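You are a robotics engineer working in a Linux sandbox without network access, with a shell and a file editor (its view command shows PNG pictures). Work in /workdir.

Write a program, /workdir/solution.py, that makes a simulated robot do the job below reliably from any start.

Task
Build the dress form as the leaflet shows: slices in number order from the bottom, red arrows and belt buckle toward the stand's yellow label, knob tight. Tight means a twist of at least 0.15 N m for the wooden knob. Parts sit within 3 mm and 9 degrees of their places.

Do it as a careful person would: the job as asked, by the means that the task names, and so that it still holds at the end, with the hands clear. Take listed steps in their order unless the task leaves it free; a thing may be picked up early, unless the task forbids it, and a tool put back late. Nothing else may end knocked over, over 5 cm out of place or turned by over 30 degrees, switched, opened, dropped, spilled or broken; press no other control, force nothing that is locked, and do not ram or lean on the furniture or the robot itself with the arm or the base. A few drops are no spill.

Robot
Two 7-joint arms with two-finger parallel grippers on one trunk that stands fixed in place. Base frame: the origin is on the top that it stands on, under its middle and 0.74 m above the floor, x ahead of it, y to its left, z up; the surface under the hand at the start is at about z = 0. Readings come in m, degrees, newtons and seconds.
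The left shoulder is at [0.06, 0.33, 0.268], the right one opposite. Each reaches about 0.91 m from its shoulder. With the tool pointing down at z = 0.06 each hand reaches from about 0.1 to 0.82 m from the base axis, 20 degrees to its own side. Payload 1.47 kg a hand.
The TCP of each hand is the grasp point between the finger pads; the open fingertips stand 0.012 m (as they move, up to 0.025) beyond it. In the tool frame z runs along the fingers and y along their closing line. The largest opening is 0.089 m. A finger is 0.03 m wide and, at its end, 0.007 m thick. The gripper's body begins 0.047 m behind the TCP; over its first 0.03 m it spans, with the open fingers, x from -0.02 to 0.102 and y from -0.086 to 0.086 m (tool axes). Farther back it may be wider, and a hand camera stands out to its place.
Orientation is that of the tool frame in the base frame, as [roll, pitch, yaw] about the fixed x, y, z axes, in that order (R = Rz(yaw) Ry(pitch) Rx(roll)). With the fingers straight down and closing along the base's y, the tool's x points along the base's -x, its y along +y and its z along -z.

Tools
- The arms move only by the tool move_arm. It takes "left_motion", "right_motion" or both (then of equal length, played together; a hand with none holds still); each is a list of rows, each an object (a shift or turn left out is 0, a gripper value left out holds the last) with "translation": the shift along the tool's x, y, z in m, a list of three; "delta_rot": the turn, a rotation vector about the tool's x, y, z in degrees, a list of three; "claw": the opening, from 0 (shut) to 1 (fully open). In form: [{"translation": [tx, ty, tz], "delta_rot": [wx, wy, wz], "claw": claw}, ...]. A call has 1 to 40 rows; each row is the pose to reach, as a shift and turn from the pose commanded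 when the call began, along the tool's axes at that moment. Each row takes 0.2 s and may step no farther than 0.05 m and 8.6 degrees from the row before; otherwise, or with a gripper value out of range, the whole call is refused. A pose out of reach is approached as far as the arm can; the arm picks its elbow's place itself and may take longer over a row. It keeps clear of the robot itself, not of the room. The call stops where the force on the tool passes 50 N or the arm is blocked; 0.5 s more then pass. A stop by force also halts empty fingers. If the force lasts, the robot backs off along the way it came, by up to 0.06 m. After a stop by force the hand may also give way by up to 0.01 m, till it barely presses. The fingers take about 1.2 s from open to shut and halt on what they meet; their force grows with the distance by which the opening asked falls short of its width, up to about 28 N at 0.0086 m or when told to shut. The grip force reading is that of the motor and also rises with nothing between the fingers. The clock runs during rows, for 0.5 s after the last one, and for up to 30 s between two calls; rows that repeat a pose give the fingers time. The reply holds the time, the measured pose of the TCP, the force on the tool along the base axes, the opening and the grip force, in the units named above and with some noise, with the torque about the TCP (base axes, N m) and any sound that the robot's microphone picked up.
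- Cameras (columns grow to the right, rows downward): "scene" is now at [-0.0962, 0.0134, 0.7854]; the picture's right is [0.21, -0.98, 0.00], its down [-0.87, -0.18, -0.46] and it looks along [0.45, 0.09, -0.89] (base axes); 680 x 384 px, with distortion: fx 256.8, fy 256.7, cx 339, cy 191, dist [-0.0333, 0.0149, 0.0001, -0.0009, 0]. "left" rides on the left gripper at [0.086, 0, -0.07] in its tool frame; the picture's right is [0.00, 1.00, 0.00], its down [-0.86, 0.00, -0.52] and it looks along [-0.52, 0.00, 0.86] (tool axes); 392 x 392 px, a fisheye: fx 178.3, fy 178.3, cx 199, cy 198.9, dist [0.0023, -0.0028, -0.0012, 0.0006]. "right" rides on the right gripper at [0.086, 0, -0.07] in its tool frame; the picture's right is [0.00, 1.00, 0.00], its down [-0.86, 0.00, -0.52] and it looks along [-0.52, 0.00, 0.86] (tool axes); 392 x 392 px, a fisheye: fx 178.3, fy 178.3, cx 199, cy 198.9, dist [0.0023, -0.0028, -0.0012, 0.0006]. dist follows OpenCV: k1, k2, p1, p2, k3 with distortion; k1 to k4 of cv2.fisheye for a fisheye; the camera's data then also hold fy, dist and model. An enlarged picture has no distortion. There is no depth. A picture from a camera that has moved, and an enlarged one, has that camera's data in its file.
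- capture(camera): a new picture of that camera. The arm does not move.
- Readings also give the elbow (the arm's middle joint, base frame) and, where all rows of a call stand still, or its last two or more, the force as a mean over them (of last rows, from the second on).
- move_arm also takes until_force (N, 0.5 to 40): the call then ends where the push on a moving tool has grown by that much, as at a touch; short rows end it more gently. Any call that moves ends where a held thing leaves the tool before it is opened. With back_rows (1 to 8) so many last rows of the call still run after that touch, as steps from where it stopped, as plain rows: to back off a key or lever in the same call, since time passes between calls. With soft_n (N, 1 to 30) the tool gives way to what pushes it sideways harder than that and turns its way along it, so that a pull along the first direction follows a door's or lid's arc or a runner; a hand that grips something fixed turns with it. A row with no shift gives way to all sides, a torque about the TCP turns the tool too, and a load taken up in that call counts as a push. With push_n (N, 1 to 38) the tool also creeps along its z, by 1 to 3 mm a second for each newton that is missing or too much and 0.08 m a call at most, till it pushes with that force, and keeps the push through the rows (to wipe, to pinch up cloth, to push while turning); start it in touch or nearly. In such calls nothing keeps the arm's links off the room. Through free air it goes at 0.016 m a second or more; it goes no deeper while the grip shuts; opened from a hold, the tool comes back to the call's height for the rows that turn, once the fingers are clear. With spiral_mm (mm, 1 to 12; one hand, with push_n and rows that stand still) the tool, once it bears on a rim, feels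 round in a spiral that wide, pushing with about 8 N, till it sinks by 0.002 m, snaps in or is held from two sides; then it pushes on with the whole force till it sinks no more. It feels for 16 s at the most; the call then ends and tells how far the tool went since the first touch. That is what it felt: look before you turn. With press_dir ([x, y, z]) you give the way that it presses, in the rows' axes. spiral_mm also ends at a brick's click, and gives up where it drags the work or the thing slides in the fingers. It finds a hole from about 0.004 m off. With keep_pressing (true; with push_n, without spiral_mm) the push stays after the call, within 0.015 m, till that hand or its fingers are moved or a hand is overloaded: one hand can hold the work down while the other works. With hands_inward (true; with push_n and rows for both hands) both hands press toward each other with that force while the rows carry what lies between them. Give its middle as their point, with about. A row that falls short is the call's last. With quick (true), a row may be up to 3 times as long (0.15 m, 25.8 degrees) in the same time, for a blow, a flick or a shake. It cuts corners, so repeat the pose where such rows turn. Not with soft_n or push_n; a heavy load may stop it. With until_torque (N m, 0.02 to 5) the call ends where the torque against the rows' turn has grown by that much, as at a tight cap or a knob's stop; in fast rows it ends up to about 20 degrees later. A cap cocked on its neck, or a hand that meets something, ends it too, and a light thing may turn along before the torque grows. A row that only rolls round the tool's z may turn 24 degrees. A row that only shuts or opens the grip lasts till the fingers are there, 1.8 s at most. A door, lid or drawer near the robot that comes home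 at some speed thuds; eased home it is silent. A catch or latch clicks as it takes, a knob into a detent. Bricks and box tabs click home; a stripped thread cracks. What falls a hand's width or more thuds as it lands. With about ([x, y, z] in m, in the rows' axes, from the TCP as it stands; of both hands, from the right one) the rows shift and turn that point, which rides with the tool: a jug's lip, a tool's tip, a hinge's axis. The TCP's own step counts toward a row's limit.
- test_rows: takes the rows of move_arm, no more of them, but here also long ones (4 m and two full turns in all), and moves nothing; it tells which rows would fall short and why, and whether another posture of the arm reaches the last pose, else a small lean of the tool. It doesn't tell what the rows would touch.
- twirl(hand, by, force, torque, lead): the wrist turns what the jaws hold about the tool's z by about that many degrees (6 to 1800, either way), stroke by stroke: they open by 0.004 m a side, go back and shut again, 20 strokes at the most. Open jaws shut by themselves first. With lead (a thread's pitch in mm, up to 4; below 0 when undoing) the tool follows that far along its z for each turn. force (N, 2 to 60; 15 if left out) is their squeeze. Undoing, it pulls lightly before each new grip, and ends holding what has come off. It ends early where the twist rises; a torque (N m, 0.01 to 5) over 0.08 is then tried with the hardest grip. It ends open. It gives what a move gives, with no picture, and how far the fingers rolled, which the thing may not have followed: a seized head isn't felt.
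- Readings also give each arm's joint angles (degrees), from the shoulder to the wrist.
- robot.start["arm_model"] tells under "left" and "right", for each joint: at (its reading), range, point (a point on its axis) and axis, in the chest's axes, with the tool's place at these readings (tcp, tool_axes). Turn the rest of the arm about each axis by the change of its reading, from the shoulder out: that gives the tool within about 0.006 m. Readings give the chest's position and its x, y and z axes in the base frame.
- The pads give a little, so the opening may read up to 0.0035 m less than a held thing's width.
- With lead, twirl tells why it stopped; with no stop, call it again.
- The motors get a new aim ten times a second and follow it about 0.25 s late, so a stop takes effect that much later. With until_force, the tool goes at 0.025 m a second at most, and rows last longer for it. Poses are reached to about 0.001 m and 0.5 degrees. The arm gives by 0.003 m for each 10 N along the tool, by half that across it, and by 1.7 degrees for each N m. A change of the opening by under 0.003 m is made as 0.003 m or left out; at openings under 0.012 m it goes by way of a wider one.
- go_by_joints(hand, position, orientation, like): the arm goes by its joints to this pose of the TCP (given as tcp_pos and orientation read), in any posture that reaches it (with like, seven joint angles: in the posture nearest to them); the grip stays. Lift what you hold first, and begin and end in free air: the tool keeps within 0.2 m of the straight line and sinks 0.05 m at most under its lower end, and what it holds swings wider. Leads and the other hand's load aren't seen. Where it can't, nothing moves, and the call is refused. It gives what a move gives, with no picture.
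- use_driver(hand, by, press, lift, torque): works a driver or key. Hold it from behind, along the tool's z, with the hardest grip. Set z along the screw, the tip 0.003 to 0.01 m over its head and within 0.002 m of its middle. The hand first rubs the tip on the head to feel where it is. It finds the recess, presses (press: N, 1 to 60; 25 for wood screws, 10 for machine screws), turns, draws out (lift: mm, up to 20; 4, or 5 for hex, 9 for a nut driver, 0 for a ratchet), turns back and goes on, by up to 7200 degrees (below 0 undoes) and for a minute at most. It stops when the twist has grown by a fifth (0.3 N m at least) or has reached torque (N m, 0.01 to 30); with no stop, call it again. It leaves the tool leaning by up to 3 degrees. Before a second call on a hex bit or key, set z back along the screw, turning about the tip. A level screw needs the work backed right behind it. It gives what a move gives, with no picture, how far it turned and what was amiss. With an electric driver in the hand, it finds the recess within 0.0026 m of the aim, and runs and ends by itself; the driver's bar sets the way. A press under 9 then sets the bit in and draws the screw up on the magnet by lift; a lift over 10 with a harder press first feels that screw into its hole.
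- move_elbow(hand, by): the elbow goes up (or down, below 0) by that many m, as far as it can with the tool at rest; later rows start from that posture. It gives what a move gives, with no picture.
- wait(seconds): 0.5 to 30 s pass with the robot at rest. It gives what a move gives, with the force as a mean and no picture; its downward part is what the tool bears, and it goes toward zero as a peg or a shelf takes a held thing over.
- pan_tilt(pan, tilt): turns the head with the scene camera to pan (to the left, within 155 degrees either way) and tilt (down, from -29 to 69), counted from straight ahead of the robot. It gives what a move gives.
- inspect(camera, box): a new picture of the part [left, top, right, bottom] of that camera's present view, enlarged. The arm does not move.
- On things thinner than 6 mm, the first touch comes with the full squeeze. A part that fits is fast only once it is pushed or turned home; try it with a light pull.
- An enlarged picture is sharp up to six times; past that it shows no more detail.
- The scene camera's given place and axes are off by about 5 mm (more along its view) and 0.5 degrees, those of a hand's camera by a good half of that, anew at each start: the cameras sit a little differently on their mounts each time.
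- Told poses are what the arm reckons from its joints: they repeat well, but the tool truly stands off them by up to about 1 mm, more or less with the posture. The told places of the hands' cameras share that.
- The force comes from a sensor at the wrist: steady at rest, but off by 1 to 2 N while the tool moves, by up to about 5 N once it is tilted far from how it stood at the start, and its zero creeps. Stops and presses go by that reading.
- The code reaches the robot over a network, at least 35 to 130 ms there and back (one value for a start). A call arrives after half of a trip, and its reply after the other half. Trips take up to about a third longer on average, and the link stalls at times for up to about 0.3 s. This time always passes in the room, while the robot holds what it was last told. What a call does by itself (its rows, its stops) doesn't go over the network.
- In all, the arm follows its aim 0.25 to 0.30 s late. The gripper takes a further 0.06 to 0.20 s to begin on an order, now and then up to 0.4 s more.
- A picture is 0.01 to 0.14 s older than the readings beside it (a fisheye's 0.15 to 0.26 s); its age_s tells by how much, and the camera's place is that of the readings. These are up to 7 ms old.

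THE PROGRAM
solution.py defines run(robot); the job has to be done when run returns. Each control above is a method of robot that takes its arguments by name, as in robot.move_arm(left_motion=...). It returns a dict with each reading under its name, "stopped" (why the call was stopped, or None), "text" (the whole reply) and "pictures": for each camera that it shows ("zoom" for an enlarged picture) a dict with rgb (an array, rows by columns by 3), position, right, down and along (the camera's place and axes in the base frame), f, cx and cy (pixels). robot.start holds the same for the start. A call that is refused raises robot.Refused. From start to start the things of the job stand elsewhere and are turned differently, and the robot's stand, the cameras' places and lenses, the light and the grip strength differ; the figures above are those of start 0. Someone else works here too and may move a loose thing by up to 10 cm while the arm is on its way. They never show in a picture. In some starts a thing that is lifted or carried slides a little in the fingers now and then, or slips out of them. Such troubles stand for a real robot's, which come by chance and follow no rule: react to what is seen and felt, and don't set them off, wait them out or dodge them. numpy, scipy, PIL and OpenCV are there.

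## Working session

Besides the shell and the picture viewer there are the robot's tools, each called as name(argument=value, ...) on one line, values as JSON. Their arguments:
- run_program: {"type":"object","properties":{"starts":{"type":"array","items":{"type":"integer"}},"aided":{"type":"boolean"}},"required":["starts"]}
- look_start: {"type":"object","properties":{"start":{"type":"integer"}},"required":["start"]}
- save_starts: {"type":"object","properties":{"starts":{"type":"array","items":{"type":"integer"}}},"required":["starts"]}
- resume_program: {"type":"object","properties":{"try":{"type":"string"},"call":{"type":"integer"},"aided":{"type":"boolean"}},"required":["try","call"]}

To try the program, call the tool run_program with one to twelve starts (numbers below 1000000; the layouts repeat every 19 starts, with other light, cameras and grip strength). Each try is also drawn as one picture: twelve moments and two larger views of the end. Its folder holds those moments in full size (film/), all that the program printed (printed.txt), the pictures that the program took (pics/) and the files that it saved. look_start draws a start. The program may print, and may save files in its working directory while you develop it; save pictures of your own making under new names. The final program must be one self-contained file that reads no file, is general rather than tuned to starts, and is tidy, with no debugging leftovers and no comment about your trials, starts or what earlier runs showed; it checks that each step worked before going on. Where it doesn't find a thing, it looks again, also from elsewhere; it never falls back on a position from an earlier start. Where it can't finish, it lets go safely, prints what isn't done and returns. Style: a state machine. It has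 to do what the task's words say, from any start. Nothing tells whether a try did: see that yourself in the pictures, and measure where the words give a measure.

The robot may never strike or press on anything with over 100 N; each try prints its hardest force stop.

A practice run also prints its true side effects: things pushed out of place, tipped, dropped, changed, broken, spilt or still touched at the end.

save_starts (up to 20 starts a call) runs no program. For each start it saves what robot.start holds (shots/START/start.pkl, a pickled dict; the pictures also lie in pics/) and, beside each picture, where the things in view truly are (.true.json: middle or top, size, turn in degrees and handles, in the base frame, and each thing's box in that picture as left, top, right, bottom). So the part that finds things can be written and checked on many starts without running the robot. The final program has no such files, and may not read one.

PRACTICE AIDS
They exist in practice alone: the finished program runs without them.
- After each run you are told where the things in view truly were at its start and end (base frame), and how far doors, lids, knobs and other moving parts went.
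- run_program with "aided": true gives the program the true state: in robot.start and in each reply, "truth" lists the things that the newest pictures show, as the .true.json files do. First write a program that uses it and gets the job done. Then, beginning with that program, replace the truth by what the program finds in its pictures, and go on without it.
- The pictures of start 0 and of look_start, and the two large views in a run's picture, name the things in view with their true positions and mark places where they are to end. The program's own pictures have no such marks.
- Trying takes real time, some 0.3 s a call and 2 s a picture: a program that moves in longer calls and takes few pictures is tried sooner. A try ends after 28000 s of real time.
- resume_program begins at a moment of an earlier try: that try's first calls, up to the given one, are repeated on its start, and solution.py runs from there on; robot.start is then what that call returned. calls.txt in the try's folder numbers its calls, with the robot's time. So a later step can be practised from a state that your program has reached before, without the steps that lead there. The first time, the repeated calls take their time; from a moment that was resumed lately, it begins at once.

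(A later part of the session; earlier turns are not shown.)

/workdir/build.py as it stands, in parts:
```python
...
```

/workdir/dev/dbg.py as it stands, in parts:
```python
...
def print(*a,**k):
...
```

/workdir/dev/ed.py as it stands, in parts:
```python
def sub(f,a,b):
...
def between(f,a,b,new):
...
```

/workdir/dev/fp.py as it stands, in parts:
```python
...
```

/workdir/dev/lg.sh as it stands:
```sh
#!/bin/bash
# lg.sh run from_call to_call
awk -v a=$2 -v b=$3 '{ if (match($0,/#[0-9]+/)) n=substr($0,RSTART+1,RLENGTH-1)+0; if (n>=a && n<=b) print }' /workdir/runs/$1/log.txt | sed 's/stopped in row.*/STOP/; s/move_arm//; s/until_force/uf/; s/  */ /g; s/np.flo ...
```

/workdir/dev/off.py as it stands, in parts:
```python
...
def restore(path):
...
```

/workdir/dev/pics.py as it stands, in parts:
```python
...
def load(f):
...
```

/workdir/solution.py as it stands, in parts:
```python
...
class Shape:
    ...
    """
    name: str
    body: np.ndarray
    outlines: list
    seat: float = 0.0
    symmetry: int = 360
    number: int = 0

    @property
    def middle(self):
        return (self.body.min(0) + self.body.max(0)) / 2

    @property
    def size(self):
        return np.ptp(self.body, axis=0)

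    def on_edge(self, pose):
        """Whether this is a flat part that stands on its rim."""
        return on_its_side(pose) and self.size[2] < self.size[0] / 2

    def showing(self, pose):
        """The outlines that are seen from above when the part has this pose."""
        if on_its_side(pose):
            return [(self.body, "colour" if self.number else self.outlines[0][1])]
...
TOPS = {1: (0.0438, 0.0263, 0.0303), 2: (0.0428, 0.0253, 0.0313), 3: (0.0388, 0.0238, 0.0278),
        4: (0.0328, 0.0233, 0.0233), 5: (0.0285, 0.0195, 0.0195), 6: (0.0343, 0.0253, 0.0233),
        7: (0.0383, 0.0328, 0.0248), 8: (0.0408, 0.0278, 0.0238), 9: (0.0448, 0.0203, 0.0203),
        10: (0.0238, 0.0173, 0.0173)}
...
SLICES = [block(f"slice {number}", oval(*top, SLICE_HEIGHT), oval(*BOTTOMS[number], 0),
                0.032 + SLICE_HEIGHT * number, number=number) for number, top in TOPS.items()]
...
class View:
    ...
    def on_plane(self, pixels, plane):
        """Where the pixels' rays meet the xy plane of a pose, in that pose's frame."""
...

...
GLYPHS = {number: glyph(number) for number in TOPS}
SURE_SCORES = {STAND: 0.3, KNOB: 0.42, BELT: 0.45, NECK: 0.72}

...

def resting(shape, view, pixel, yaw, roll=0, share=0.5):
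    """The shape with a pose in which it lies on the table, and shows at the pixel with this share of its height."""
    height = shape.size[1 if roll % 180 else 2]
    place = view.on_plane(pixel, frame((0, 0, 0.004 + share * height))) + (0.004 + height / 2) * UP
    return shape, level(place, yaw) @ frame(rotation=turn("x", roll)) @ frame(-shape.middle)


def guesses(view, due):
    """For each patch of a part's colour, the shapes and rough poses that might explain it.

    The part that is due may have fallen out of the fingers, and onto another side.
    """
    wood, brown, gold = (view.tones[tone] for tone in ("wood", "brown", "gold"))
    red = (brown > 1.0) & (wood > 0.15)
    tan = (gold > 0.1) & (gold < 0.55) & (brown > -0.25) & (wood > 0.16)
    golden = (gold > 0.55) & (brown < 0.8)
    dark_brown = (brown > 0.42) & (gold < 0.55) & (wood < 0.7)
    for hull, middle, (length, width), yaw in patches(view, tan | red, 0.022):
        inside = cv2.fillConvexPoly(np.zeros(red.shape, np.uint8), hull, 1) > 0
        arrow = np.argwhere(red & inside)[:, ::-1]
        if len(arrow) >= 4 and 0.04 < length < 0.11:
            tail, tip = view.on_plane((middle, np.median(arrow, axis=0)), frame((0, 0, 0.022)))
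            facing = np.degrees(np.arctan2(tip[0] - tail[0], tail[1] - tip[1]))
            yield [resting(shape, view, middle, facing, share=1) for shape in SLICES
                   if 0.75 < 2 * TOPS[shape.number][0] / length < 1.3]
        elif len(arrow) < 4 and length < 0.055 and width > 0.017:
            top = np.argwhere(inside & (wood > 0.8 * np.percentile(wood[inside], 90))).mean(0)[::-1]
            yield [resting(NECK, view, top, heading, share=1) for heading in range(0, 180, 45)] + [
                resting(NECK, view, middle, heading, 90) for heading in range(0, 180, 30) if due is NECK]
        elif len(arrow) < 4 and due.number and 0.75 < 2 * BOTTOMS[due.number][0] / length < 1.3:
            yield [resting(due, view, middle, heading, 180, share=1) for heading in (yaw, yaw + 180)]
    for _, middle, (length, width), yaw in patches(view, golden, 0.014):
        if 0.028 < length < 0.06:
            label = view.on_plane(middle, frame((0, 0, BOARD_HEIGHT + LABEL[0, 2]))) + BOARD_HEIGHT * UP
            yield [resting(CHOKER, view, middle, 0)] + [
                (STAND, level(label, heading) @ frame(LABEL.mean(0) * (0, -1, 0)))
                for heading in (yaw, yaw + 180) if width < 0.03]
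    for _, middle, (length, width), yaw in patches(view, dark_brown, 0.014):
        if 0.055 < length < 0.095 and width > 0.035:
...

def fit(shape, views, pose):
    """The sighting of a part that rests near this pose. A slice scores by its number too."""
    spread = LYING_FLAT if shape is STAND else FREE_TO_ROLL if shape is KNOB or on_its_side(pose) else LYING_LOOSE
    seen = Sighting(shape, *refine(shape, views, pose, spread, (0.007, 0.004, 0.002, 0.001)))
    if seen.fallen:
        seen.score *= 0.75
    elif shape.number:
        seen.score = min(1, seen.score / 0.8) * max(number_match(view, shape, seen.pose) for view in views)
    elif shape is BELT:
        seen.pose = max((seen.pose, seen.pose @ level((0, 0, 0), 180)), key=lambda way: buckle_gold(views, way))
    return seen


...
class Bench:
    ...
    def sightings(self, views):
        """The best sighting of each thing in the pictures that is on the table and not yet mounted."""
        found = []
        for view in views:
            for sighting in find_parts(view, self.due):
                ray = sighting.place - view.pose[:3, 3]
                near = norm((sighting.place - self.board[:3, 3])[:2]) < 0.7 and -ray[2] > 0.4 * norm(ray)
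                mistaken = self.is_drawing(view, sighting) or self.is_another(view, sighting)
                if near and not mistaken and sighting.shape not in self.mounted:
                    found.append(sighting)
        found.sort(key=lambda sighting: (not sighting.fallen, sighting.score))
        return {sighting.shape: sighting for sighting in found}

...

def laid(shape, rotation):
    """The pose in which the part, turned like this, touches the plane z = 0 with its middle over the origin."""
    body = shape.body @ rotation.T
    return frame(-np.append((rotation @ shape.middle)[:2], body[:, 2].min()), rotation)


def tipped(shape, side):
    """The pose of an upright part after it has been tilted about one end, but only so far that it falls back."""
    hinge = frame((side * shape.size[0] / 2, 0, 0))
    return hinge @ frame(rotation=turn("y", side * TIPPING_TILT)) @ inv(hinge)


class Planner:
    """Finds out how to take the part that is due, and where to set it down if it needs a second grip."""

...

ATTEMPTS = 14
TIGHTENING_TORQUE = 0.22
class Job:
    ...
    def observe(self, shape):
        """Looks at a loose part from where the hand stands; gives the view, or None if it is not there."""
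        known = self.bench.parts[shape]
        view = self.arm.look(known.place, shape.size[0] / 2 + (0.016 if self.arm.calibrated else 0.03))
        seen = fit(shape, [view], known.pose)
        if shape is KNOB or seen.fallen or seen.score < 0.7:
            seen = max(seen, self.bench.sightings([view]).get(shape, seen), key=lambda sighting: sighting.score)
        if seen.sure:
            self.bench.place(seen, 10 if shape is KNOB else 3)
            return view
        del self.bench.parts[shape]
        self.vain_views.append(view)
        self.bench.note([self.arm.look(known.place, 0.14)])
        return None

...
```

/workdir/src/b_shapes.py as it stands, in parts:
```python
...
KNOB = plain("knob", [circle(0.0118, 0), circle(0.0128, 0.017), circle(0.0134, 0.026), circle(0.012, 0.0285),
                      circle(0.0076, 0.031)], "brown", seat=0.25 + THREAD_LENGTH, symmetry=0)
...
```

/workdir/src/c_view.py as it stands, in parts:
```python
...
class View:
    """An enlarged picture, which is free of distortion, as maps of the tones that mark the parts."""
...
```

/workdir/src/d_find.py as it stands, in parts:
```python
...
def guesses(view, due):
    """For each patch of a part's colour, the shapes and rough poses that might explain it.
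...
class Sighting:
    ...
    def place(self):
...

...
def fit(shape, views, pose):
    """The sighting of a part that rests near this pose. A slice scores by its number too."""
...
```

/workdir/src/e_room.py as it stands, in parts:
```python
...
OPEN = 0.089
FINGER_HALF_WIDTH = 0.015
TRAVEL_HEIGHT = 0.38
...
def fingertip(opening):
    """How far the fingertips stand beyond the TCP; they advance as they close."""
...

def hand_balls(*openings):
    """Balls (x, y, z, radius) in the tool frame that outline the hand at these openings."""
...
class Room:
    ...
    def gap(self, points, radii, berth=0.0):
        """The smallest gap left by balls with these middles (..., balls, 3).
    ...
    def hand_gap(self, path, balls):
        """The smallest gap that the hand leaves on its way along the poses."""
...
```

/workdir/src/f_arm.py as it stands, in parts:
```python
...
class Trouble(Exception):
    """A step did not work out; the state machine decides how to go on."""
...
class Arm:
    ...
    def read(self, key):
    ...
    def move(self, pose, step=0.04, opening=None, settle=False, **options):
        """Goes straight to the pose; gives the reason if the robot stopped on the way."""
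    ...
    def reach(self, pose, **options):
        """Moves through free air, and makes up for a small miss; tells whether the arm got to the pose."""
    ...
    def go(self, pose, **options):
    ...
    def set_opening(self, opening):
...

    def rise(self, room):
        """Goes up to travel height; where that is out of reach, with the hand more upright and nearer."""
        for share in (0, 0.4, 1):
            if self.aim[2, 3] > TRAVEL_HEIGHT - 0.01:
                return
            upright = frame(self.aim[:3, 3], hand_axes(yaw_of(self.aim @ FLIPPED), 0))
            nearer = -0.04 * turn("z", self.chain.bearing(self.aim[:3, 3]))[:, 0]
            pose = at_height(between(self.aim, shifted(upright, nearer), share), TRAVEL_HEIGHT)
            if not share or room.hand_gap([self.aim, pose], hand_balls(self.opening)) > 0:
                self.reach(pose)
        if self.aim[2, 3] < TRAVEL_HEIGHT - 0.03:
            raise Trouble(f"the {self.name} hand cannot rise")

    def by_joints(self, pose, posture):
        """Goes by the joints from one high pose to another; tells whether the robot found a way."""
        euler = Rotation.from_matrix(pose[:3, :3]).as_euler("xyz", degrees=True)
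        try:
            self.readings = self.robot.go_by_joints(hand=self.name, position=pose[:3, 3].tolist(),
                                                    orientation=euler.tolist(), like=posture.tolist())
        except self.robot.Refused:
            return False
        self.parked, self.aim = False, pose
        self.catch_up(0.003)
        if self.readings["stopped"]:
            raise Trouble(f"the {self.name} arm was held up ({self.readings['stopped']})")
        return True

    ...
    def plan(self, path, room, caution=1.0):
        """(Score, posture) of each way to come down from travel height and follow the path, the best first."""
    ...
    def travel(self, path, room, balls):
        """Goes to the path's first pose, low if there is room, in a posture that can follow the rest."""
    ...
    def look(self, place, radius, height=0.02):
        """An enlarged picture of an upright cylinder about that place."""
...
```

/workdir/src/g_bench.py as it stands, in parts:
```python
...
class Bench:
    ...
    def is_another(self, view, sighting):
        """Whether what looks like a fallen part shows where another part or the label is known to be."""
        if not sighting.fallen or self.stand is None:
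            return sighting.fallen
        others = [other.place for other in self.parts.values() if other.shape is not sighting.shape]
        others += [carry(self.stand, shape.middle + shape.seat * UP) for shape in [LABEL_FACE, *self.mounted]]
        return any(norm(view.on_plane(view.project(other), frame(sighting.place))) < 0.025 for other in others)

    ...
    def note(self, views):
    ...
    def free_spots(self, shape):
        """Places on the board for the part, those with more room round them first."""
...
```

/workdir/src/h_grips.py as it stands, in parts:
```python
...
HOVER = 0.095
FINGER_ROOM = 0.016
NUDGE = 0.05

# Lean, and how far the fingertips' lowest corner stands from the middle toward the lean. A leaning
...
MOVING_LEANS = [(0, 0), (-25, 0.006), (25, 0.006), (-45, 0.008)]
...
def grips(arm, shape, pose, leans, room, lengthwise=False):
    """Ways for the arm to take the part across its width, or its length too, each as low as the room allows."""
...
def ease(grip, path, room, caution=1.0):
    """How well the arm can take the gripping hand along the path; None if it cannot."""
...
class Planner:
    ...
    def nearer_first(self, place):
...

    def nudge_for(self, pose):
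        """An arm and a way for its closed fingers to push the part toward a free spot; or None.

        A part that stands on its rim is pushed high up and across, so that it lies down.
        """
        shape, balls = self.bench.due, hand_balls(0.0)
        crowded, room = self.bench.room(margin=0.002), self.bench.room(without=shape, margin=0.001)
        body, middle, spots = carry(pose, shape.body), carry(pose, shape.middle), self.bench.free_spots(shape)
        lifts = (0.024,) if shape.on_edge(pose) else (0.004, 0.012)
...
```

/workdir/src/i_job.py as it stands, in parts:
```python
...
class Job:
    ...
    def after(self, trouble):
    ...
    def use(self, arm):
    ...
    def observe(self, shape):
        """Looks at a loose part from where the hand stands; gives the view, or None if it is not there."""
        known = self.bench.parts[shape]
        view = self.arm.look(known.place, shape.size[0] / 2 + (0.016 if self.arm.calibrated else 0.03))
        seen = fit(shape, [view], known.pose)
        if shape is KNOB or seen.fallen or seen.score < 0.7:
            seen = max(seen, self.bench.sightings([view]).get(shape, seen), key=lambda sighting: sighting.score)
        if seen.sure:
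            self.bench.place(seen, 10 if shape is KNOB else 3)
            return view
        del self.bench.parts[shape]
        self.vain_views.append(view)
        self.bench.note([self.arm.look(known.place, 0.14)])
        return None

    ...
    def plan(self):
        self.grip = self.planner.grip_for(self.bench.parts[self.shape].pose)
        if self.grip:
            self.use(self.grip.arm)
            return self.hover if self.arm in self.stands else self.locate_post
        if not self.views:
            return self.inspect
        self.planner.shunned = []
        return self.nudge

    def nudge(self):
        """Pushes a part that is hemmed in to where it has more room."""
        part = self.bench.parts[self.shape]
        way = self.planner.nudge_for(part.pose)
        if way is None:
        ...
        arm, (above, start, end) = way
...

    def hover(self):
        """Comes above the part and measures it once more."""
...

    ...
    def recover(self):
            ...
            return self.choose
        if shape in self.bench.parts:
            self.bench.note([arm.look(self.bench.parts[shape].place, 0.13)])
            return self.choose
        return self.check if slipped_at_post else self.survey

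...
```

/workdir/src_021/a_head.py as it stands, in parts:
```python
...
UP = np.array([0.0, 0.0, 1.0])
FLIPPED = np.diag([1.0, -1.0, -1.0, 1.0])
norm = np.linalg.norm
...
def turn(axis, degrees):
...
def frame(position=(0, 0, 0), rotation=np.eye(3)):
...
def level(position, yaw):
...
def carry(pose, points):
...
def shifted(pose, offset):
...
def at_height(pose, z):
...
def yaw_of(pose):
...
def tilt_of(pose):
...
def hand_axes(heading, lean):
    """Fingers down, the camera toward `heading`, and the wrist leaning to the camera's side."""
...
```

```bash
cd /workdir; rm -rf src_024; cp -r src src_024; cat dev/ed.py; python - <<'E'
import sys; sys.path.insert(0,'dev'); from ed import *
s=open(G).read()
i=s.index('    def nudge_for')
s=s[:i]+'''    def has_room(self, pose):
        """Whether a hand could take the part with ease if it lay like this."""
        shape, room = self.bench.due, self.bench.room(without=self.bench.due, margin=0.007)
        return any(ease(grip, grip.approach, room) for arm in self.nearer_first(pose[:3, 3])
                   for grip in grips(arm, shape, pose, MOVING_LEANS, room))

    def slides(self, pose):
        """Steps over the table that the part can make, the most useful first.

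        A tilted part is to go the way that it faces, so that it lies down.
        """
        shape, room = self.bench.due, self.bench.room(without=self.bench.due, margin=0.001)
        body, middle, spots = carry(pose, shape.body), carry(pose, shape.middle), self.bench.free_spots(shape)
        facing = pose[:3, 2] * (1, 1, 0) * (shape is not KNOB)
        rated = []
        for bearing, length in product(range(0, 360, 20), (0.03, 0.05, 0.08)):
            way = turn("z", bearing)[:, 0]
            gaps = room.gap(body + 0.004 * UP + np.linspace(0, length, 9)[:, None, None] * way, 0)
            gain = np.subtract(*(min(norm(middle + far * way - spot) for spot in spots) for far in (0, length)))
            if gaps.min() > min(gaps[0], 0) - 0.001 - 0.01 * norm(facing):
                rated.append((gain - 0.6 * length + 0.2 * abs(facing @ way), length * way))
        steps = [step for _, step in sorted(rated, key=lambda rating: -rating[0])]
        if norm(facing) < 0.2:
            yield from (step for step in steps if self.has_room(shifted(pose, step)))
        yield from steps

    def slide_for(self, pose):
        """An arm, and a way for its closed fingers to come down on the part's top and draw it along; or None."""
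        shape, room = self.bench.due, self.bench.room(without=self.bench.due, margin=0.002)
        body, balls = carry(pose, shape.body), hand_balls(0.0)
        top = body[body[:, 2] > body[:, 2].max() - 0.004].mean(0)
        for step in self.slides(pose):
            for lean, arm, heading in product((0, -20, 20, -40, -55), self.nearer_first(top), range(0, 360, 45)):
                axes = hand_axes(heading, lean)
                touch = frame(top - axes @ (np.sign(lean) * FINGER_HALF_WIDTH, 0, fingertip(0)), axes)
                path = [shifted(touch, offset) for offset in (HOVER * UP, 0 * UP, step, step + HOVER * UP)]
                if room.hand_gap(path, balls) > 0 < room.hand_gap(path[-1:], hand_balls(OPEN)) and arm.plan(path, room):
                    return arm, path
        return None
'''
s=s.replace("NUDGE = 0.05\n","")
open(G,'w').write(s)
s=open(J).read()
i=s.index('    def nudge('); j=s.index('    def hover(')
s=s[:i]+'''    def slide(self):
        """Draws a part that cannot be taken, by a fingertip on its top, to where it lies flat and has room."""
        part = self.bench.parts[self.shape]
        way = self.planner.slide_for(part.pose)
        if way is None:
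            raise Trouble(f"there is no room to take {self.shape.name}")
        arm, (above, touch, end, _) = way
        self.use(arm)
        arm.set_opening(0)
        arm.travel([above, touch, end], self.bench.room(), hand_balls(0.0))
        arm.go(shifted(touch, 0.012 * UP), step=0.005, until_force=6)
        arm.move(shifted(touch, -0.015 * UP), step=0.002, until_force=2)
        start, down = arm.aim, -arm.aim[2, :3]
        if arm.move(shifted(start, (end - touch)[:3, 3]), step=0.003, push_n=3, press_dir=down.tolist(), until_force=6):
            self.stands.clear()
        part.pose = shifted(part.pose, (arm.aim - start)[:3, 3] * (1, 1, 0))
        arm.go(shifted(arm.aim, HOVER * UP))
        arm.set_opening(OPEN)
        self.attempts += 1
        self.failure = f"there is no room to take {self.shape.name}"
        return self.choose

'''+s[j:]
s=s.replace("return self.nudge","return self.slide")
open(J,'w').write(s)
sub(J,"        if seen.sure:\n            self.bench.place(seen, 10","        if seen.sure and not self.bench.is_another(view, seen):\n            self.bench.place(seen, 10")
sub(N,'''        """Whether what looks like a fallen part shows where another part or the label is known to be."""
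        if not sighting.fallen or self.stand is None:
            return sighting.fallen
''','''        """Whether what looks like a fallen part is something else.

        It is, if the part stands upright elsewhere, or if another part or the label is known to be there.
        """
        if not sighting.fallen or self.stand is None:
            return sighting.fallen
        known = self.parts.get(sighting.shape)
        if known and not known.fallen and norm(known.place - sighting.place) > 0.06:
            return True
''')
sub(J,'''        if shape in self.bench.parts:
            self.bench.note([arm.look(self.bench.parts[shape].place, 0.13)])
            return self.choose
''','''        if shape in self.bench.parts and self.attempts % 4:
            self.bench.note([arm.look(self.bench.parts[shape].place, 0.13)])
            return self.choose
''')
between(A,'    def rise(self, room):','    def by_joints','''    def rise(self, room):
        """Goes up to travel height; where that is out of reach, with the hand more upright and at an easier reach."""
        for share in (0, 0.4, 0.7, 1):
            if self.aim[2, 3] > TRAVEL_HEIGHT - 0.01:
                return
            outward = (self.aim[:3, 3] - self.chain.shoulder) * (1, 1, 0)
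            easier = self.aim[:3, 3] + np.clip(0.35 - norm(outward), -0.12, 0.12) * outward / norm(outward)
            upright = frame(easier, hand_axes(yaw_of(self.aim @ FLIPPED), 0))
            pose = at_height(between(self.aim, upright, share), TRAVEL_HEIGHT)
            if not share or room.hand_gap([self.aim, pose], hand_balls(self.opening)) > 0:
                self.reach(pose)
        if self.aim[2, 3] < TRAVEL_HEIGHT - 0.03:
            raise Trouble(f"the {self.name} hand cannot rise")

''')
E
grep -n "rise" src/f_arm.py | head; sed -i 's/ nudge / slide /' build.py; cat dev/x_belt.py | head -30
```

```text
def sub(f,a,b):
    f='/workdir/'+f; s=open(f).read(); assert s.count(a)==1,(f,a,s.count(a)); open(f,'w').write(s.replace(a,b))
def between(f,a,b,new):
    f='/workdir/'+f; s=open(f).read(); assert s.count(a)==1,(f,a,s.count(a)); i=s.index(a); j=s.index(b,i) if b else len(s); open(f,'w').write(s[:i]+new+s[j:])
H,B,C,F,R,A,N,G,J=['src/'+n+'.py' for n in 'a_head b_shapes c_view d_find e_room f_arm g_bench h_grips i_job'.split()]
D='dev/dbg.py'
138:    def rise(self, room):
150:            raise Trouble(f"the {self.name} hand cannot rise")
203:        self.rise(room)
209:            self.rise(room)


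_ga=_Robot.__getattr__
def _x_ga(s,name):
    f=_ga(s,name)
    def call(**k):
        r=f(**k); j=_D['job']
        if j and BELT in j.bench.mounted:
            if len(j.bench.mounted)>9: raise SystemExit
            t=r.get('truth')
            if name=='move_arm' and j.arm and norm((j.arm.pose-j.bench.stand)[:2,3])<0.09: t=s._r.capture(camera='scene').get('truth')
            t={a['name']:a for a in t or []}
            if 'miniature belt' in t:
                b=t['miniature belt']; w=t.get('waist slice',{}); v=(b['yaw'],w.get('yaw'),b['centre'])
                if v!=_D.get('belt'): print('   BELT',_D['n'],name,v,b.get('tilt'))
                _D['belt']=v
        return r
    return call
_Robot.__getattr__=_x_ga
```

```bash
cd /workdir; cat > dev/s1.py <<'E'
from off import *
import time
def P(p,yaw,tilt=0,axis=None):
    return level(np.array(p)/1000,yaw)@frame(rotation=turn('x',tilt))
cases=[('024_start9/state_221',P((510,-34.6,17.1),-90.8,40.5)),('024_start14/state_15',P((376.5,-108.7,6.3),-83.3)),('024_start0/state_204',P((188.8,-339.3,0),-10.5)),
('024_start11/state_159',None),('024_start5/state_195',P((167.4,-373.2,0),-88)),('024_start3/state_690',P((494.2,-189.6,24.1),91.5,95.5))]
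for n,pose in cases:
    job=restore('/workdir/runs/'+n+'.pkl'); s=job.shape
    if pose is None: pose=job.bench.parts[s].pose
    job.bench.parts[s]=Sighting(s,pose,1)
    t=time.time(); w=job.planner.slide_for(pose)
    print(n,s.name,pose[:3,2].round(2),round(time.time()-t,1),w and (w[0].name,w[1][1][:3,3].round(3),(w[1][2]-w[1][1])[:3,3].round(3),round(180-tilt_of(w[1][1]))))
E
cd dev; python s1.py
```

```text
024_start9/state_221 slice 2 [-0.65  0.01  0.76] 0.1 ('right', array([ 0.521, -0.035,  0.075]), array([-0.075, -0.027,  0.   ]), 0)
024_start14/state_15 slice 1 [0. 0. 1.] 0.1 ('right', array([ 0.378, -0.108,  0.049]), array([-0.023, -0.019,  0.   ]), 0)
024_start0/state_204 slice 3 [0. 0. 1.] 0.3 ('right', array([ 0.201, -0.337,  0.045]), array([0.038, 0.032, 0.   ]), 55)
024_start11/state_159 slice 2 [ 0.47  0.06 -0.88] 5.1 None
024_start5/state_195 slice 3 [0. 0. 1.] 0.7 ('right', array([ 0.181, -0.373,  0.045]), array([-0.005, -0.03 ,  0.   ]), 55)
024_start3/state_690 slice 9 [ 1.    0.03 -0.1 ] 0.1 ('right', array([ 0.496, -0.19 ,  0.071]), array([-0.08,  0.  ,  0.  ]), 0)
```

```bash
cd /workdir; cat > dev/rs.py <<'E'
"""rs.py run n [experiment]: build for a resume at that state; prints the call number"""
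import sys,os
run,n=sys.argv[1],int(sys.argv[2])
calls=[l.split() for l in open(f'/workdir/runs/{run}/calls.txt') if l[0].isdigit()]
real=[c for c in calls if c[-1] not in('capture','wait')]
print(real[n-1],real[n] if n<len(real) else '')
os.system(f'cd /workdir; Q=1 python build.py dev runs/{run}/state_{n}.pkl '+' '.join(sys.argv[3:]))
E
cat > dev/x_one.py <<'E'

def experiment(job,r):
    n=len(job.bench.mounted); state=job.choose
    while state is not None and len(job.bench.mounted)==n:
        try: state=state()
        except (Trouble,ValueError,r.Refused) as t: state=job.after(t)
    print('is built' if len(job.bench.mounted)>n else 'Not done')
E
python dev/rs.py 024_start9 221 dev/x_one.py
```

```text
resume at call 221 choose
1870 lines
['229', '330.4', 's', 'inspect'] ['230', '337.4', 's', 'go_by_joints']
```

resume_program(try="024_start9", call=229, aided=true)

```text
start 9: the program ran to its end; ended at 605 s after 160 calls; force stops 0; side effects: none; picture: runs/025_start9/film.png
truly, at the start (base frame, m): dress form stand middle [0.336, -0.08, 0.138], turned -90.0 degrees; hem slice middle [0.348, -0.205, 0.015], turned -81.0 degrees; thigh slice middle [0.437, 0.077, 0.015], turned 95.0 degrees; hip slice middle [0.349, -0.31, 0.015], turned -85.0 degrees; high hip slice middle [0.231, 0.033, 0.015], turned 173.0 degrees; waist slice middle [0.209, -0.167, 0.015], turned 4.0 degrees; rib slice middle [0.232, -0.064, 0.015], turned -89.0 degrees; low bust slice middle [0.437, -0.309, 0.015], turned -104.0 degrees; high bust slice middle [0.342, 0.15, 0.015], turned -85.0 degrees; chest slice middle [0.439, -0.205, 0.015], turned -72.0 degrees; shoulder slice middle [0.346, 0.045, 0.015], turned -97.0 degrees; miniature belt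 middle [0.295, 0.253, 0.012], turned 86.0 degrees; neck block middle [0.494, 0.221, 0.014], turned 109.0 degrees; miniature choker middle [0.295, -0.418, 0.011], turned -101.0 degrees; wooden knob middle [0.128, -0.228, 0.016], turned 175.0 degrees; dress form board middle [0.346, -0.08, 0.003], turned -90.0 degrees
truly, at the end (base frame, m): dress form stand middle [0.336, -0.08, 0.138], turned -90.0 degrees; hem slice middle [0.338, -0.08, 0.065], turned -90.0 degrees; thigh slice middle [0.509, -0.035, 0.024], turned -92.0 degrees; hip slice middle [0.349, -0.31, 0.015], turned -85.0 degrees; high hip slice middle [0.231, 0.033, 0.015], turned 173.0 degrees; waist slice middle [0.209, -0.167, 0.015], turned 4.0 degrees; rib slice middle [0.232, -0.064, 0.015], turned -89.0 degrees; low bust slice middle [0.437, -0.309, 0.015], turned -104.0 degrees; high bust slice middle [0.342, 0.15, 0.015], turned -85.0 degrees; chest slice middle [0.439, -0.205, 0.015], turned -72.0 degrees; shoulder slice middle [0.346, 0.045, 0.015], turned -97.0 degrees; miniature belt middle [0.295, 0.253, 0.012], turned 86.0 degrees; neck block middle [0.494, 0.221, 0.014], turned 109.0 degrees; miniature choker middle [0.295, -0.418, 0.011], turned -101.0 degrees; wooden knob middle [0.128, -0.228, 0.016], turned 175.0 degrees; yellow small plug middle [0.209, -0.645, 0.006], turned -90.0 degrees
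[604s #381] Not done: slice 2, slice 3, slice 4, slice 5, belt, slice 6, slice 7, slice 8, slice 9, slice 10, neck, choker, knob, tightening the knob; slice 2 was not where it had be
[604s #381] Not done
```

```bash
cd /workdir; dev/lg.sh 025_start9 0 300 | grep -v '^ [a-z]* [0-9]* *q' | head -60
```

```text
resume left [200. 640. 420.] y0.0 t180.0 [200.9 640.2 420.3] y143.2 t179.8
resume right [ 200. -640. 420.] y0.0 t180.0 [ 200. -639.9 419.3] y-143.0 t179.8
[330s #221] inspect slice 2 a2
 #224 observe True q0.93 [510.1 -34.2 17.5] y-90.8 t40.6 ERR [-0.9 -0.5 -0.1] y-1 t42
[339s #224] plan slice 2 a2
[339s #224] slide slice 2 a2
 #229 right {'uf': 6} F[-0.2, -0.5, -0.1] T[0.08, -0.03, 0.02] w0.0 
 #230 right {'uf': 2} F[0.2, -0.5, 0.3] T[0.08, -0.06, 0.01] w0.0 STOP
 #231 right {'push_n': 3, 'press_dir': [-0.0, -0.0, 1.0], 'uf': 6} F[-0.1, -0.9, -0.1] T[0.13, -0.01, 0.02] w0.0 
[364s #233] inspect slice 2 a3
 #237 observe False q0.55 [503.7 -34.9 28.2] y0.0 t180.0 ERR [-0.8 0.1 -6.8] y92 t41
[368s #237] lost slice 2 a3
[368s #237] inspect slice 2 a4
 #242 observe False None
[377s #242] lost slice 2 a4
[377s #242] survey slice 2 a5
 stand [334.8 -79.9 6. ] y-89.9 t0.0 missing []
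[386s #255] inspect slice 2 a5
 #258 observe True q0.75 [507.6 -35. 12.2] y-94.8 t39.6 ERR [-3.2 -0.4 -5.3] y-3 t41
[394s #258] plan slice 2 a5
[394s #258] slide slice 2 a5
 #263 right {'uf': 6} F[-0.3, -0.2, -0.4] T[0.03, -0.05, 0.02] w0.0 
 #264 right {'uf': 2} F[0.0, -0.2, -0.4] T[0.01, 0.0, 0.02] w0.0 STOP
 #265 right {'push_n': 3, 'press_dir': [-0.0, -0.0, 1.0], 'uf': 6} F[-0.2, -0.5, -0.2] T[0.08, -0.03, 0.02] w0.0 
[420s #267] inspect slice 2 a6
 #270 observe False None
[422s #270] lost slice 2 a6
[422s #270] survey slice 2 a7
 stand [334.8 -79.9 6. ] y-89.9 t0.0 missing []
[430s #283] inspect slice 2 a7
 #286 observe True q0.86 [508.6 -34.8 13.8] y-94.3 t39.1 ERR [-2.2 -0.1 -3.7] y-2 t40
[439s #286] plan slice 2 a7
[439s #286] slide slice 2 a7
 #291 right {'uf': 6} F[0.0, -0.2, -0.1] T[0.02, 0.0, 0.01] w0.0 
 #292 right {'uf': 2} F[0.0, -0.4, -0.2] T[0.05, 0.0, 0.01] w0.0 STOP
 #293 right {'push_n': 3, 'press_dir': [-0.0, -0.0, 1.0], 'uf': 6} F[-0.1, -0.3, -0.4] T[0.05, -0.02, 0.01] w0.0 
[464s #295] inspect slice 2 a8
 #298 observe False q0.65 [497.6 -29.5 20.9] y105.9 t144.5 ERR [ -3.1 5.5 -10. ] y-162 t39
[469s #298] lost slice 2 a8
[469s #298] inspect slice 2 a9
 #300 observe True q0.59 [499.6 -30.6 26.2] y95.0 t143.3 ERR [-1. 4.2 -4.5] y-173 t39
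[472s #300] plan slice 2 a9
[472s #300] slide slice 2 a9
```

```bash
cd /workdir; ls runs/025_start9/pics | head -30 | tr '\n' ' '; python - <<'E'
import cv2,glob,numpy as np
fs=sorted(glob.glob('runs/025_start9/pics/*_zoom.png'))
ims=[cv2.resize(cv2.imread(f),(300,300)) for f in fs[:4]+fs[15:19]]
cv2.imwrite('view/a.png',np.vstack([np.hstack(ims[:4]),np.hstack(ims[4:])]))
E
```

```text
266_zoom.json 266_zoom.png 270_zoom.json 270_zoom.png 283_zoom.json 283_zoom.png 284_zoom.json 284_zoom.png 288_zoom.json 288_zoom.png 289_zoom.json 289_zoom.png 294_zoom.json 294_zoom.png 295_zoom.json 295_zoom.png 296_zoom.json 296_zoom.png 297_zoom.json 297_zoom.png 298_zoom.json 298_zoom.png 299_zoom.json 299_zoom.png 300_zoom.json 300_zoom.png 301_zoom.json 301_zoom.png 302_zoom.json 302_zoom.png 
```

View /workdir/view/a.png

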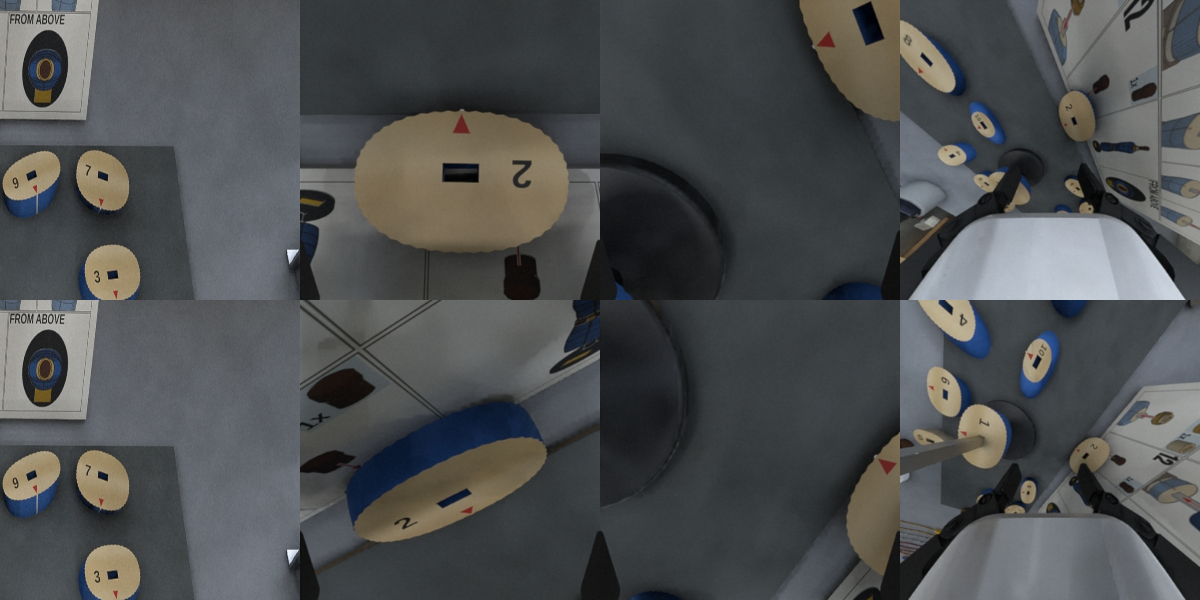

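```bash
cd /workdir; cp runs/024_start9/first.pkl runs/025_start9/; cat dev/pics.py dev/r7.py; cat > dev/s2.py <<'E'
from off import *
from pics import load
import glob,sys
job=restore('/workdir/runs/024_start9/state_221.pkl')
for n in sys.argv[1:]:
    pic=load(f'/workdir/runs/025_start9/pics/{n}_zoom.png')
    v=View(pic,job.arms[1].eye); print(n,pic['rgb'].shape)
    for o in guesses(v,job.shape):
        if o and norm(o[0][1][:2,3]-(0.505,-0.035))<0.04:
            print('  ',[(s.name[-2:],round(tilt_of(p)),round((f:=fit(s,[v],p)).score,2),round(tilt_of(f.pose))) for s,p in o])
E
cd dev; python s2.py 284 289
```

```text
import json,glob
from vlib import *
def load(f):
    p=json.load(open(f[:-4]+'.json')); p['rgb']=cv2.imread(f)[:,:,::-1].copy(); return p
class E:
    def __init__(s,state,name):
        d=pickle.load(open(state,'rb'))
        if name=='scene': s.correction,s.cast=d['head']
        else: s.correction,s.cast=d['arms'][name]['corr'],d['arms'][name]['cast']
import sys,time
sys.argv=['','023_start35']
from fp import *
job=restore(d+'/state_190.pkl'); b=job.bench
fs=sorted(glob.glob(d+'/pics/*_zoom.png'),key=lambda f:int(os.path.basename(f).split('_')[0])); ims=[]
for f in fs:
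    n=int(os.path.basename(f).split('_')[0])
    if 205<n<300:
        p=load(f); eye=job.head if p['position'][2]>0.7 else job.arms[int(p['position'][1]<-0.03)].eye; v=View(p,eye); t=time.time()
        S=[s for s in find_parts(v,b.due) if s.fallen]
        print(n,round(time.time()-t,1),[(s.shape.name,round(s.score,2),(1000*s.place).round().tolist(),round(tilt_of(s.pose)),round(yaw_of(s.pose@frame(rotation=turn('x',-90)))),bool(b.is_another(v,s)),bool(b.is_drawing(v,s))) for s in S])
        if n==218: ims=[p['rgb'],np.repeat((v.tones['colour']*400).astype(np.uint8)[...,None],3,2)]; s=S[0]; b.parts[s.shape]=s; w=job.planner.nudge_for(s.pose); print(w and (w[0].name,[P[:3,3].round(3) for P in w[1]]))
cv2.imwrite('/workdir/view/a.png',np.hstack(ims)[:,:,::-1])
284 (392, 392, 3)
   [(' 2', 180, np.float64(0.52), 175), (' 2', 180, np.float64(0.55), 177)]
   [(' 2', 90, np.float64(0.01), 90), (' 2', 90, np.float64(0.04), 90), (' 2', 90, np.float64(0.07), 90), (' 2', 90, np.float64(0.32), 90), (' 2', 90, np.float64(0.08), 90), (' 2', 90, np.float64(0.03), 90)]
289 (392, 392, 3)
   [(' 2', 180, np.float64(0.26), 176), (' 2', 180, np.float64(0.26), 176)]
   [(' 2', 90, np.float64(0.1), 90), (' 2', 90, np.float64(0.08), 90), (' 2', 90, np.float64(0.29), 90), (' 2', 90, np.float64(0.45), 90), (' 2', 90, np.float64(0.21), 90), (' 2', 90, np.float64(0.09), 90)]
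```

```bash
cd /workdir; python - <<'E'
import sys; sys.path.insert(0,'dev'); from ed import *
between(F,'def resting(','def guesses','''def laid(shape, rotation):
    """The pose in which the part, turned like this, touches the plane z = 0 with its middle over the origin."""
    body = shape.body @ rotation.T
    return frame(-np.append((rotation @ shape.middle)[:2], body[:, 2].min()), rotation)


def resting(shape, view, pixel, yaw, roll=0, share=0.5):
    """The shape with a pose in which it lies on the table, and shows at the pixel with this share of its height."""
    pose = level(0.004 * UP, yaw) @ laid(shape, turn("x", roll))
    mark = carry(pose, shape.middle * (1, 1, 2 * share))
    return shape, shifted(pose, view.on_plane(pixel, frame(mark)))


''')
between(G,'def laid(','def tipped','')
sub(F,'''            yield [resting(shape, view, middle, facing, share=1) for shape in SLICES
                   if 0.75 < 2 * TOPS[shape.number][0] / length < 1.3]
''','''            yield [resting(shape, view, middle, facing, roll, 1) for shape in SLICES
                   if 0.75 < 2 * TOPS[shape.number][0] / length < 1.3 for roll in (LEANING if shape is due else [0])]
''')
sub(F,'''            yield [resting(due, view, middle, heading, 180, share=1) for heading in (yaw, yaw + 180)]''',
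'''            yield [resting(due, view, middle, heading, 180 + roll, 0) for heading in (yaw, yaw + 180) for roll in LEANING]''')
sub(F,"SURE_SCORES =","LEANING = (0, -35, 35)\nSURE_SCORES =")
sub(F,'''

def fit(shape''','''
    @property
    def rank(self):
        """What decides between two sightings of one part. A fallen part has no print to be known by."""
        return self.sure and not self.fallen, self.score


def fit(shape''')
sub(N,"found.sort(key=lambda sighting: (not sighting.fallen, sighting.score))","found.sort(key=lambda sighting: sighting.rank)")
sub(J,"self.bench.sightings([view]).get(shape, seen), key=lambda sighting: sighting.score)","self.bench.sightings([view]).get(shape, seen), key=lambda sighting: sighting.rank)")
sub(J,'''        start, down = arm.aim, -arm.aim[2, :3]
        if arm.move(shifted(start, (end - touch)[:3, 3]), step=0.003, push_n=3, press_dir=down.tolist(), until_force=6):
''','''        pressing = {"push_n": 4, "press_dir": (-arm.aim[2, :3]).tolist()}
        arm.move(arm.aim, settle=True, **pressing)
        start = arm.aim
        if arm.move(shifted(start, (end - touch)[:3, 3]), step=0.002, until_force=6, **pressing):
''')
E
cd dev; python s2.py 284 288 289 308; cd ..;  python dev/rs.py 024_start9 221 dev/x_one.py; sed -i 's/^ATTEMPTS = 14/ATTEMPTS = 5/' solution.py
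```

```text
284 (392, 392, 3)
   [(' 2', 180, np.float64(0.52), 175), (' 2', 145, np.float64(0.43), 166), (' 2', 145, np.float64(0.57), 141), (' 2', 180, np.float64(0.55), 177), (' 2', 145, np.float64(0.68), 142), (' 2', 145, np.float64(0.5), 168)]
   [(' 2', 90, np.float64(0.01), 90), (' 2', 90, np.float64(0.04), 90), (' 2', 90, np.float64(0.07), 90), (' 2', 90, np.float64(0.32), 90), (' 2', 90, np.float64(0.08), 90), (' 2', 90, np.float64(0.03), 90)]
288 (392, 392, 3)
   [(' 1', 0, np.float64(0.29), 23), (' 2', 0, np.float64(0.08), 1), (' 2', 35, np.float64(0.05), 35), (' 2', 35, np.float32(0.93), 40), (' 3', 0, np.float64(0.01), 3), (' 7', 0, np.float64(0.03), 1), (' 8', 0, np.float64(0.04), 4), (' 9', 0, np.float64(0.02), 7)]
   [(' 2', 90, np.float64(0.01), 90), (' 2', 90, np.float64(0.06), 90), (' 2', 90, np.float64(0.14), 90), (' 2', 90, np.float64(0.21), 90), (' 2', 90, np.float64(0.09), 90), (' 2', 90, np.float64(0.03), 90)]
289 (392, 392, 3)
   [(' 2', 180, np.float64(0.26), 176), (' 2', 145, np.float64(0.74), 139), (' 2', 145, np.float64(0.12), 146), (' 2', 180, np.float64(0.26), 176), (' 2', 145, np.float64(0.12), 145), (' 2', 145, np.float64(0.54), 141)]
   [(' 2', 90, np.float64(0.1), 90), (' 2', 90, np.float64(0.08), 90), (' 2', 90, np.float64(0.29), 90), (' 2', 90, np.float64(0.45), 90), (' 2', 90, np.float64(0.21), 90), (' 2', 90, np.float64(0.09), 90)]
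resume at call 221 choose
1878 lines
['229', '330.4', 's', 'inspect'] ['230', '337.4', 's', 'go_by_joints']Traceback (most recent call last):
  File "/workdir/dev/s2.py", line 6, in <module>
    pic=load(f'/workdir/runs/025_start9/pics/{n}_zoom.png')
  File "/workdir/dev/pics.py", line 4, in load
    p=json.load(open(f[:-4]+'.json')); p['rgb']=cv2.imread(f)[:,:,::-1].copy(); return p
                ~~~~^^^^^^^^^^^^^^^^
FileNotFoundError: [Errno 2] No such file or directory: '/workdir/runs/025_start9/pics/308_zoom.json'
```

resume_program(try="024_start9", call=229, aided=true)

```text
start 9: the program ran to its end; ended at 411 s after 34 calls; force stops 0; side effects: none; picture: runs/026_start9/film.png
truly, at the start (base frame, m): dress form stand middle [0.336, -0.08, 0.138], turned -90.0 degrees; hem slice middle [0.348, -0.205, 0.015], turned -81.0 degrees; thigh slice middle [0.437, 0.077, 0.015], turned 95.0 degrees; hip slice middle [0.349, -0.31, 0.015], turned -85.0 degrees; high hip slice middle [0.231, 0.033, 0.015], turned 173.0 degrees; waist slice middle [0.209, -0.167, 0.015], turned 4.0 degrees; rib slice middle [0.232, -0.064, 0.015], turned -89.0 degrees; low bust slice middle [0.437, -0.309, 0.015], turned -104.0 degrees; high bust slice middle [0.342, 0.15, 0.015], turned -85.0 degrees; chest slice middle [0.439, -0.205, 0.015], turned -72.0 degrees; shoulder slice middle [0.346, 0.045, 0.015], turned -97.0 degrees; miniature belt middle [0.295, 0.253, 0.012], turned 86.0 degrees; neck block middle [0.494, 0.221, 0.014], turned 109.0 degrees; miniature choker middle [0.295, -0.418, 0.011], turned -101.0 degrees; wooden knob middle [0.128, -0.228, 0.016], turned 175.0 degrees; dress form board middle [0.346, -0.08, 0.003], turned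 -90.0 degrees
truly, at the end (base frame, m): dress form stand middle [0.336, -0.08, 0.138], turned -90.0 degrees; hem slice middle [0.338, -0.08, 0.065], turned -90.0 degrees; thigh slice middle [0.509, -0.035, 0.023], turned -92.0 degrees; hip slice middle [0.349, -0.31, 0.015], turned -85.0 degrees; high hip slice middle [0.231, 0.033, 0.015], turned 173.0 degrees; waist slice middle [0.209, -0.167, 0.015], turned 4.0 degrees; rib slice middle [0.232, -0.064, 0.015], turned -89.0 degrees; low bust slice middle [0.437, -0.309, 0.015], turned -104.0 degrees; high bust slice middle [0.342, 0.15, 0.015], turned -85.0 degrees; chest slice middle [0.439, -0.205, 0.015], turned -72.0 degrees; shoulder slice middle [0.346, 0.045, 0.015], turned -97.0 degrees; miniature belt middle [0.295, 0.253, 0.012], turned 86.0 degrees; neck block middle [0.494, 0.222, 0.014], turned 108.0 degrees; miniature choker middle [0.295, -0.418, 0.011], turned -101.0 degrees; wooden knob middle [0.128, -0.228, 0.016], turned 175.0 degrees; yellow small plug middle [0.209, -0.645, 0.006], turned -90.0 degrees
[411s #255] Not done: slice 2, slice 3, slice 4, slice 5, belt, slice 6, slice 7, slice 8, slice 9, slice 10, neck, choker, knob, tightening the knob; slice 2 was not where it had be
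[411s #255] Not done
```

```bash
cd /workdir; dev/lg.sh 026_start9 0 300 | grep -v '^ [a-z]* [0-9]* *q' | head -40
```

```text
resume left [200. 640. 420.] y0.0 t180.0 [200.9 640.2 420.3] y143.2 t179.8
resume right [ 200. -640. 420.] y0.0 t180.0 [ 200. -639.9 419.3] y-143.0 t179.8
[330s #221] inspect slice 2 a2
 #224 observe True q0.93 [509.7 -34.1 17.1] y-90.8 t40.7 ERR [-1.2 -0.4 -0.5] y-1 t42
[338s #224] plan slice 2 a2
[338s #224] slide slice 2 a2
 #229 right {'uf': 6} F[0.0, -0.8, 0.1] T[0.11, 0.0, 0.01] w0.0 
 #230 right {'uf': 2} F[0.2, -0.9, 0.3] T[0.13, 0.01, 0.02] w0.0 STOP
 #231 right {'push_n': 4, 'press_dir': [-0.0, -0.0, 1.0]} F[0.1, -0.8, 3.7] T[0.05, -0.09, 0.04] w0.0 
 #232 right {'uf': 6, 'push_n': 4, 'press_dir': [-0.0, -0.0, 1.0]} F[-1.3, -1.1, 1.1] T[0.06, -0.02, 0.02] w0.0 STOP
[366s #234] inspect slice 2 a3
 #237 observe False q0.74 [499.4 -35.6 30.7] y99.9 t142.1 ERR [-0.1 -0.5 0.1] y-168 t39
[368s #237] lost slice 2 a3
[368s #237] inspect slice 2 a4
 #239 observe True q0.93 [510.3 -34.7 16.9] y-92.6 t39.2 ERR [-0.5 0.2 0.4] y-1 t39
[374s #239] plan slice 2 a4
[374s #239] slide slice 2 a4
 #243 right {'uf': 6} F[-0.3, -0.4, -0.1] T[0.06, -0.04, 0.01] w0.0 
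 #244 right {'uf': 2} F[-0.3, -0.3, -0.1] T[0.04, -0.05, 0.01] w0.0 STOP
 #245 right {'push_n': 4, 'press_dir': [-0.0, -0.0, 1.0]} F[-0.5, -0.7, 1.3] T[0.06, -0.05, 0.02] w0.0 
 #246 right {'uf': 6, 'push_n': 4, 'press_dir': [-0.0, -0.0, 1.0]} F[0.1, -1.6, 1.1] T[0.03, -0.01, 0.02] w0.0 STOP
[399s #248] inspect slice 2 a5
 #252 observe False q0.68 [502.1 -35.5 27.5] y100.3 t144.7 ERR [ 0.4 -0.2 -1.4] y-168 t33
[403s #252] lost slice 2 a5
[403s #252] finish slice 2 a6
Not done: slice 2, slice 3, slice 4, slice 5, belt, slice 6, slice 7, slice 8, slice 9, slice 10, neck, choker, knob, tightening the knob; s
Not done
calls 255 clock 411.1
```

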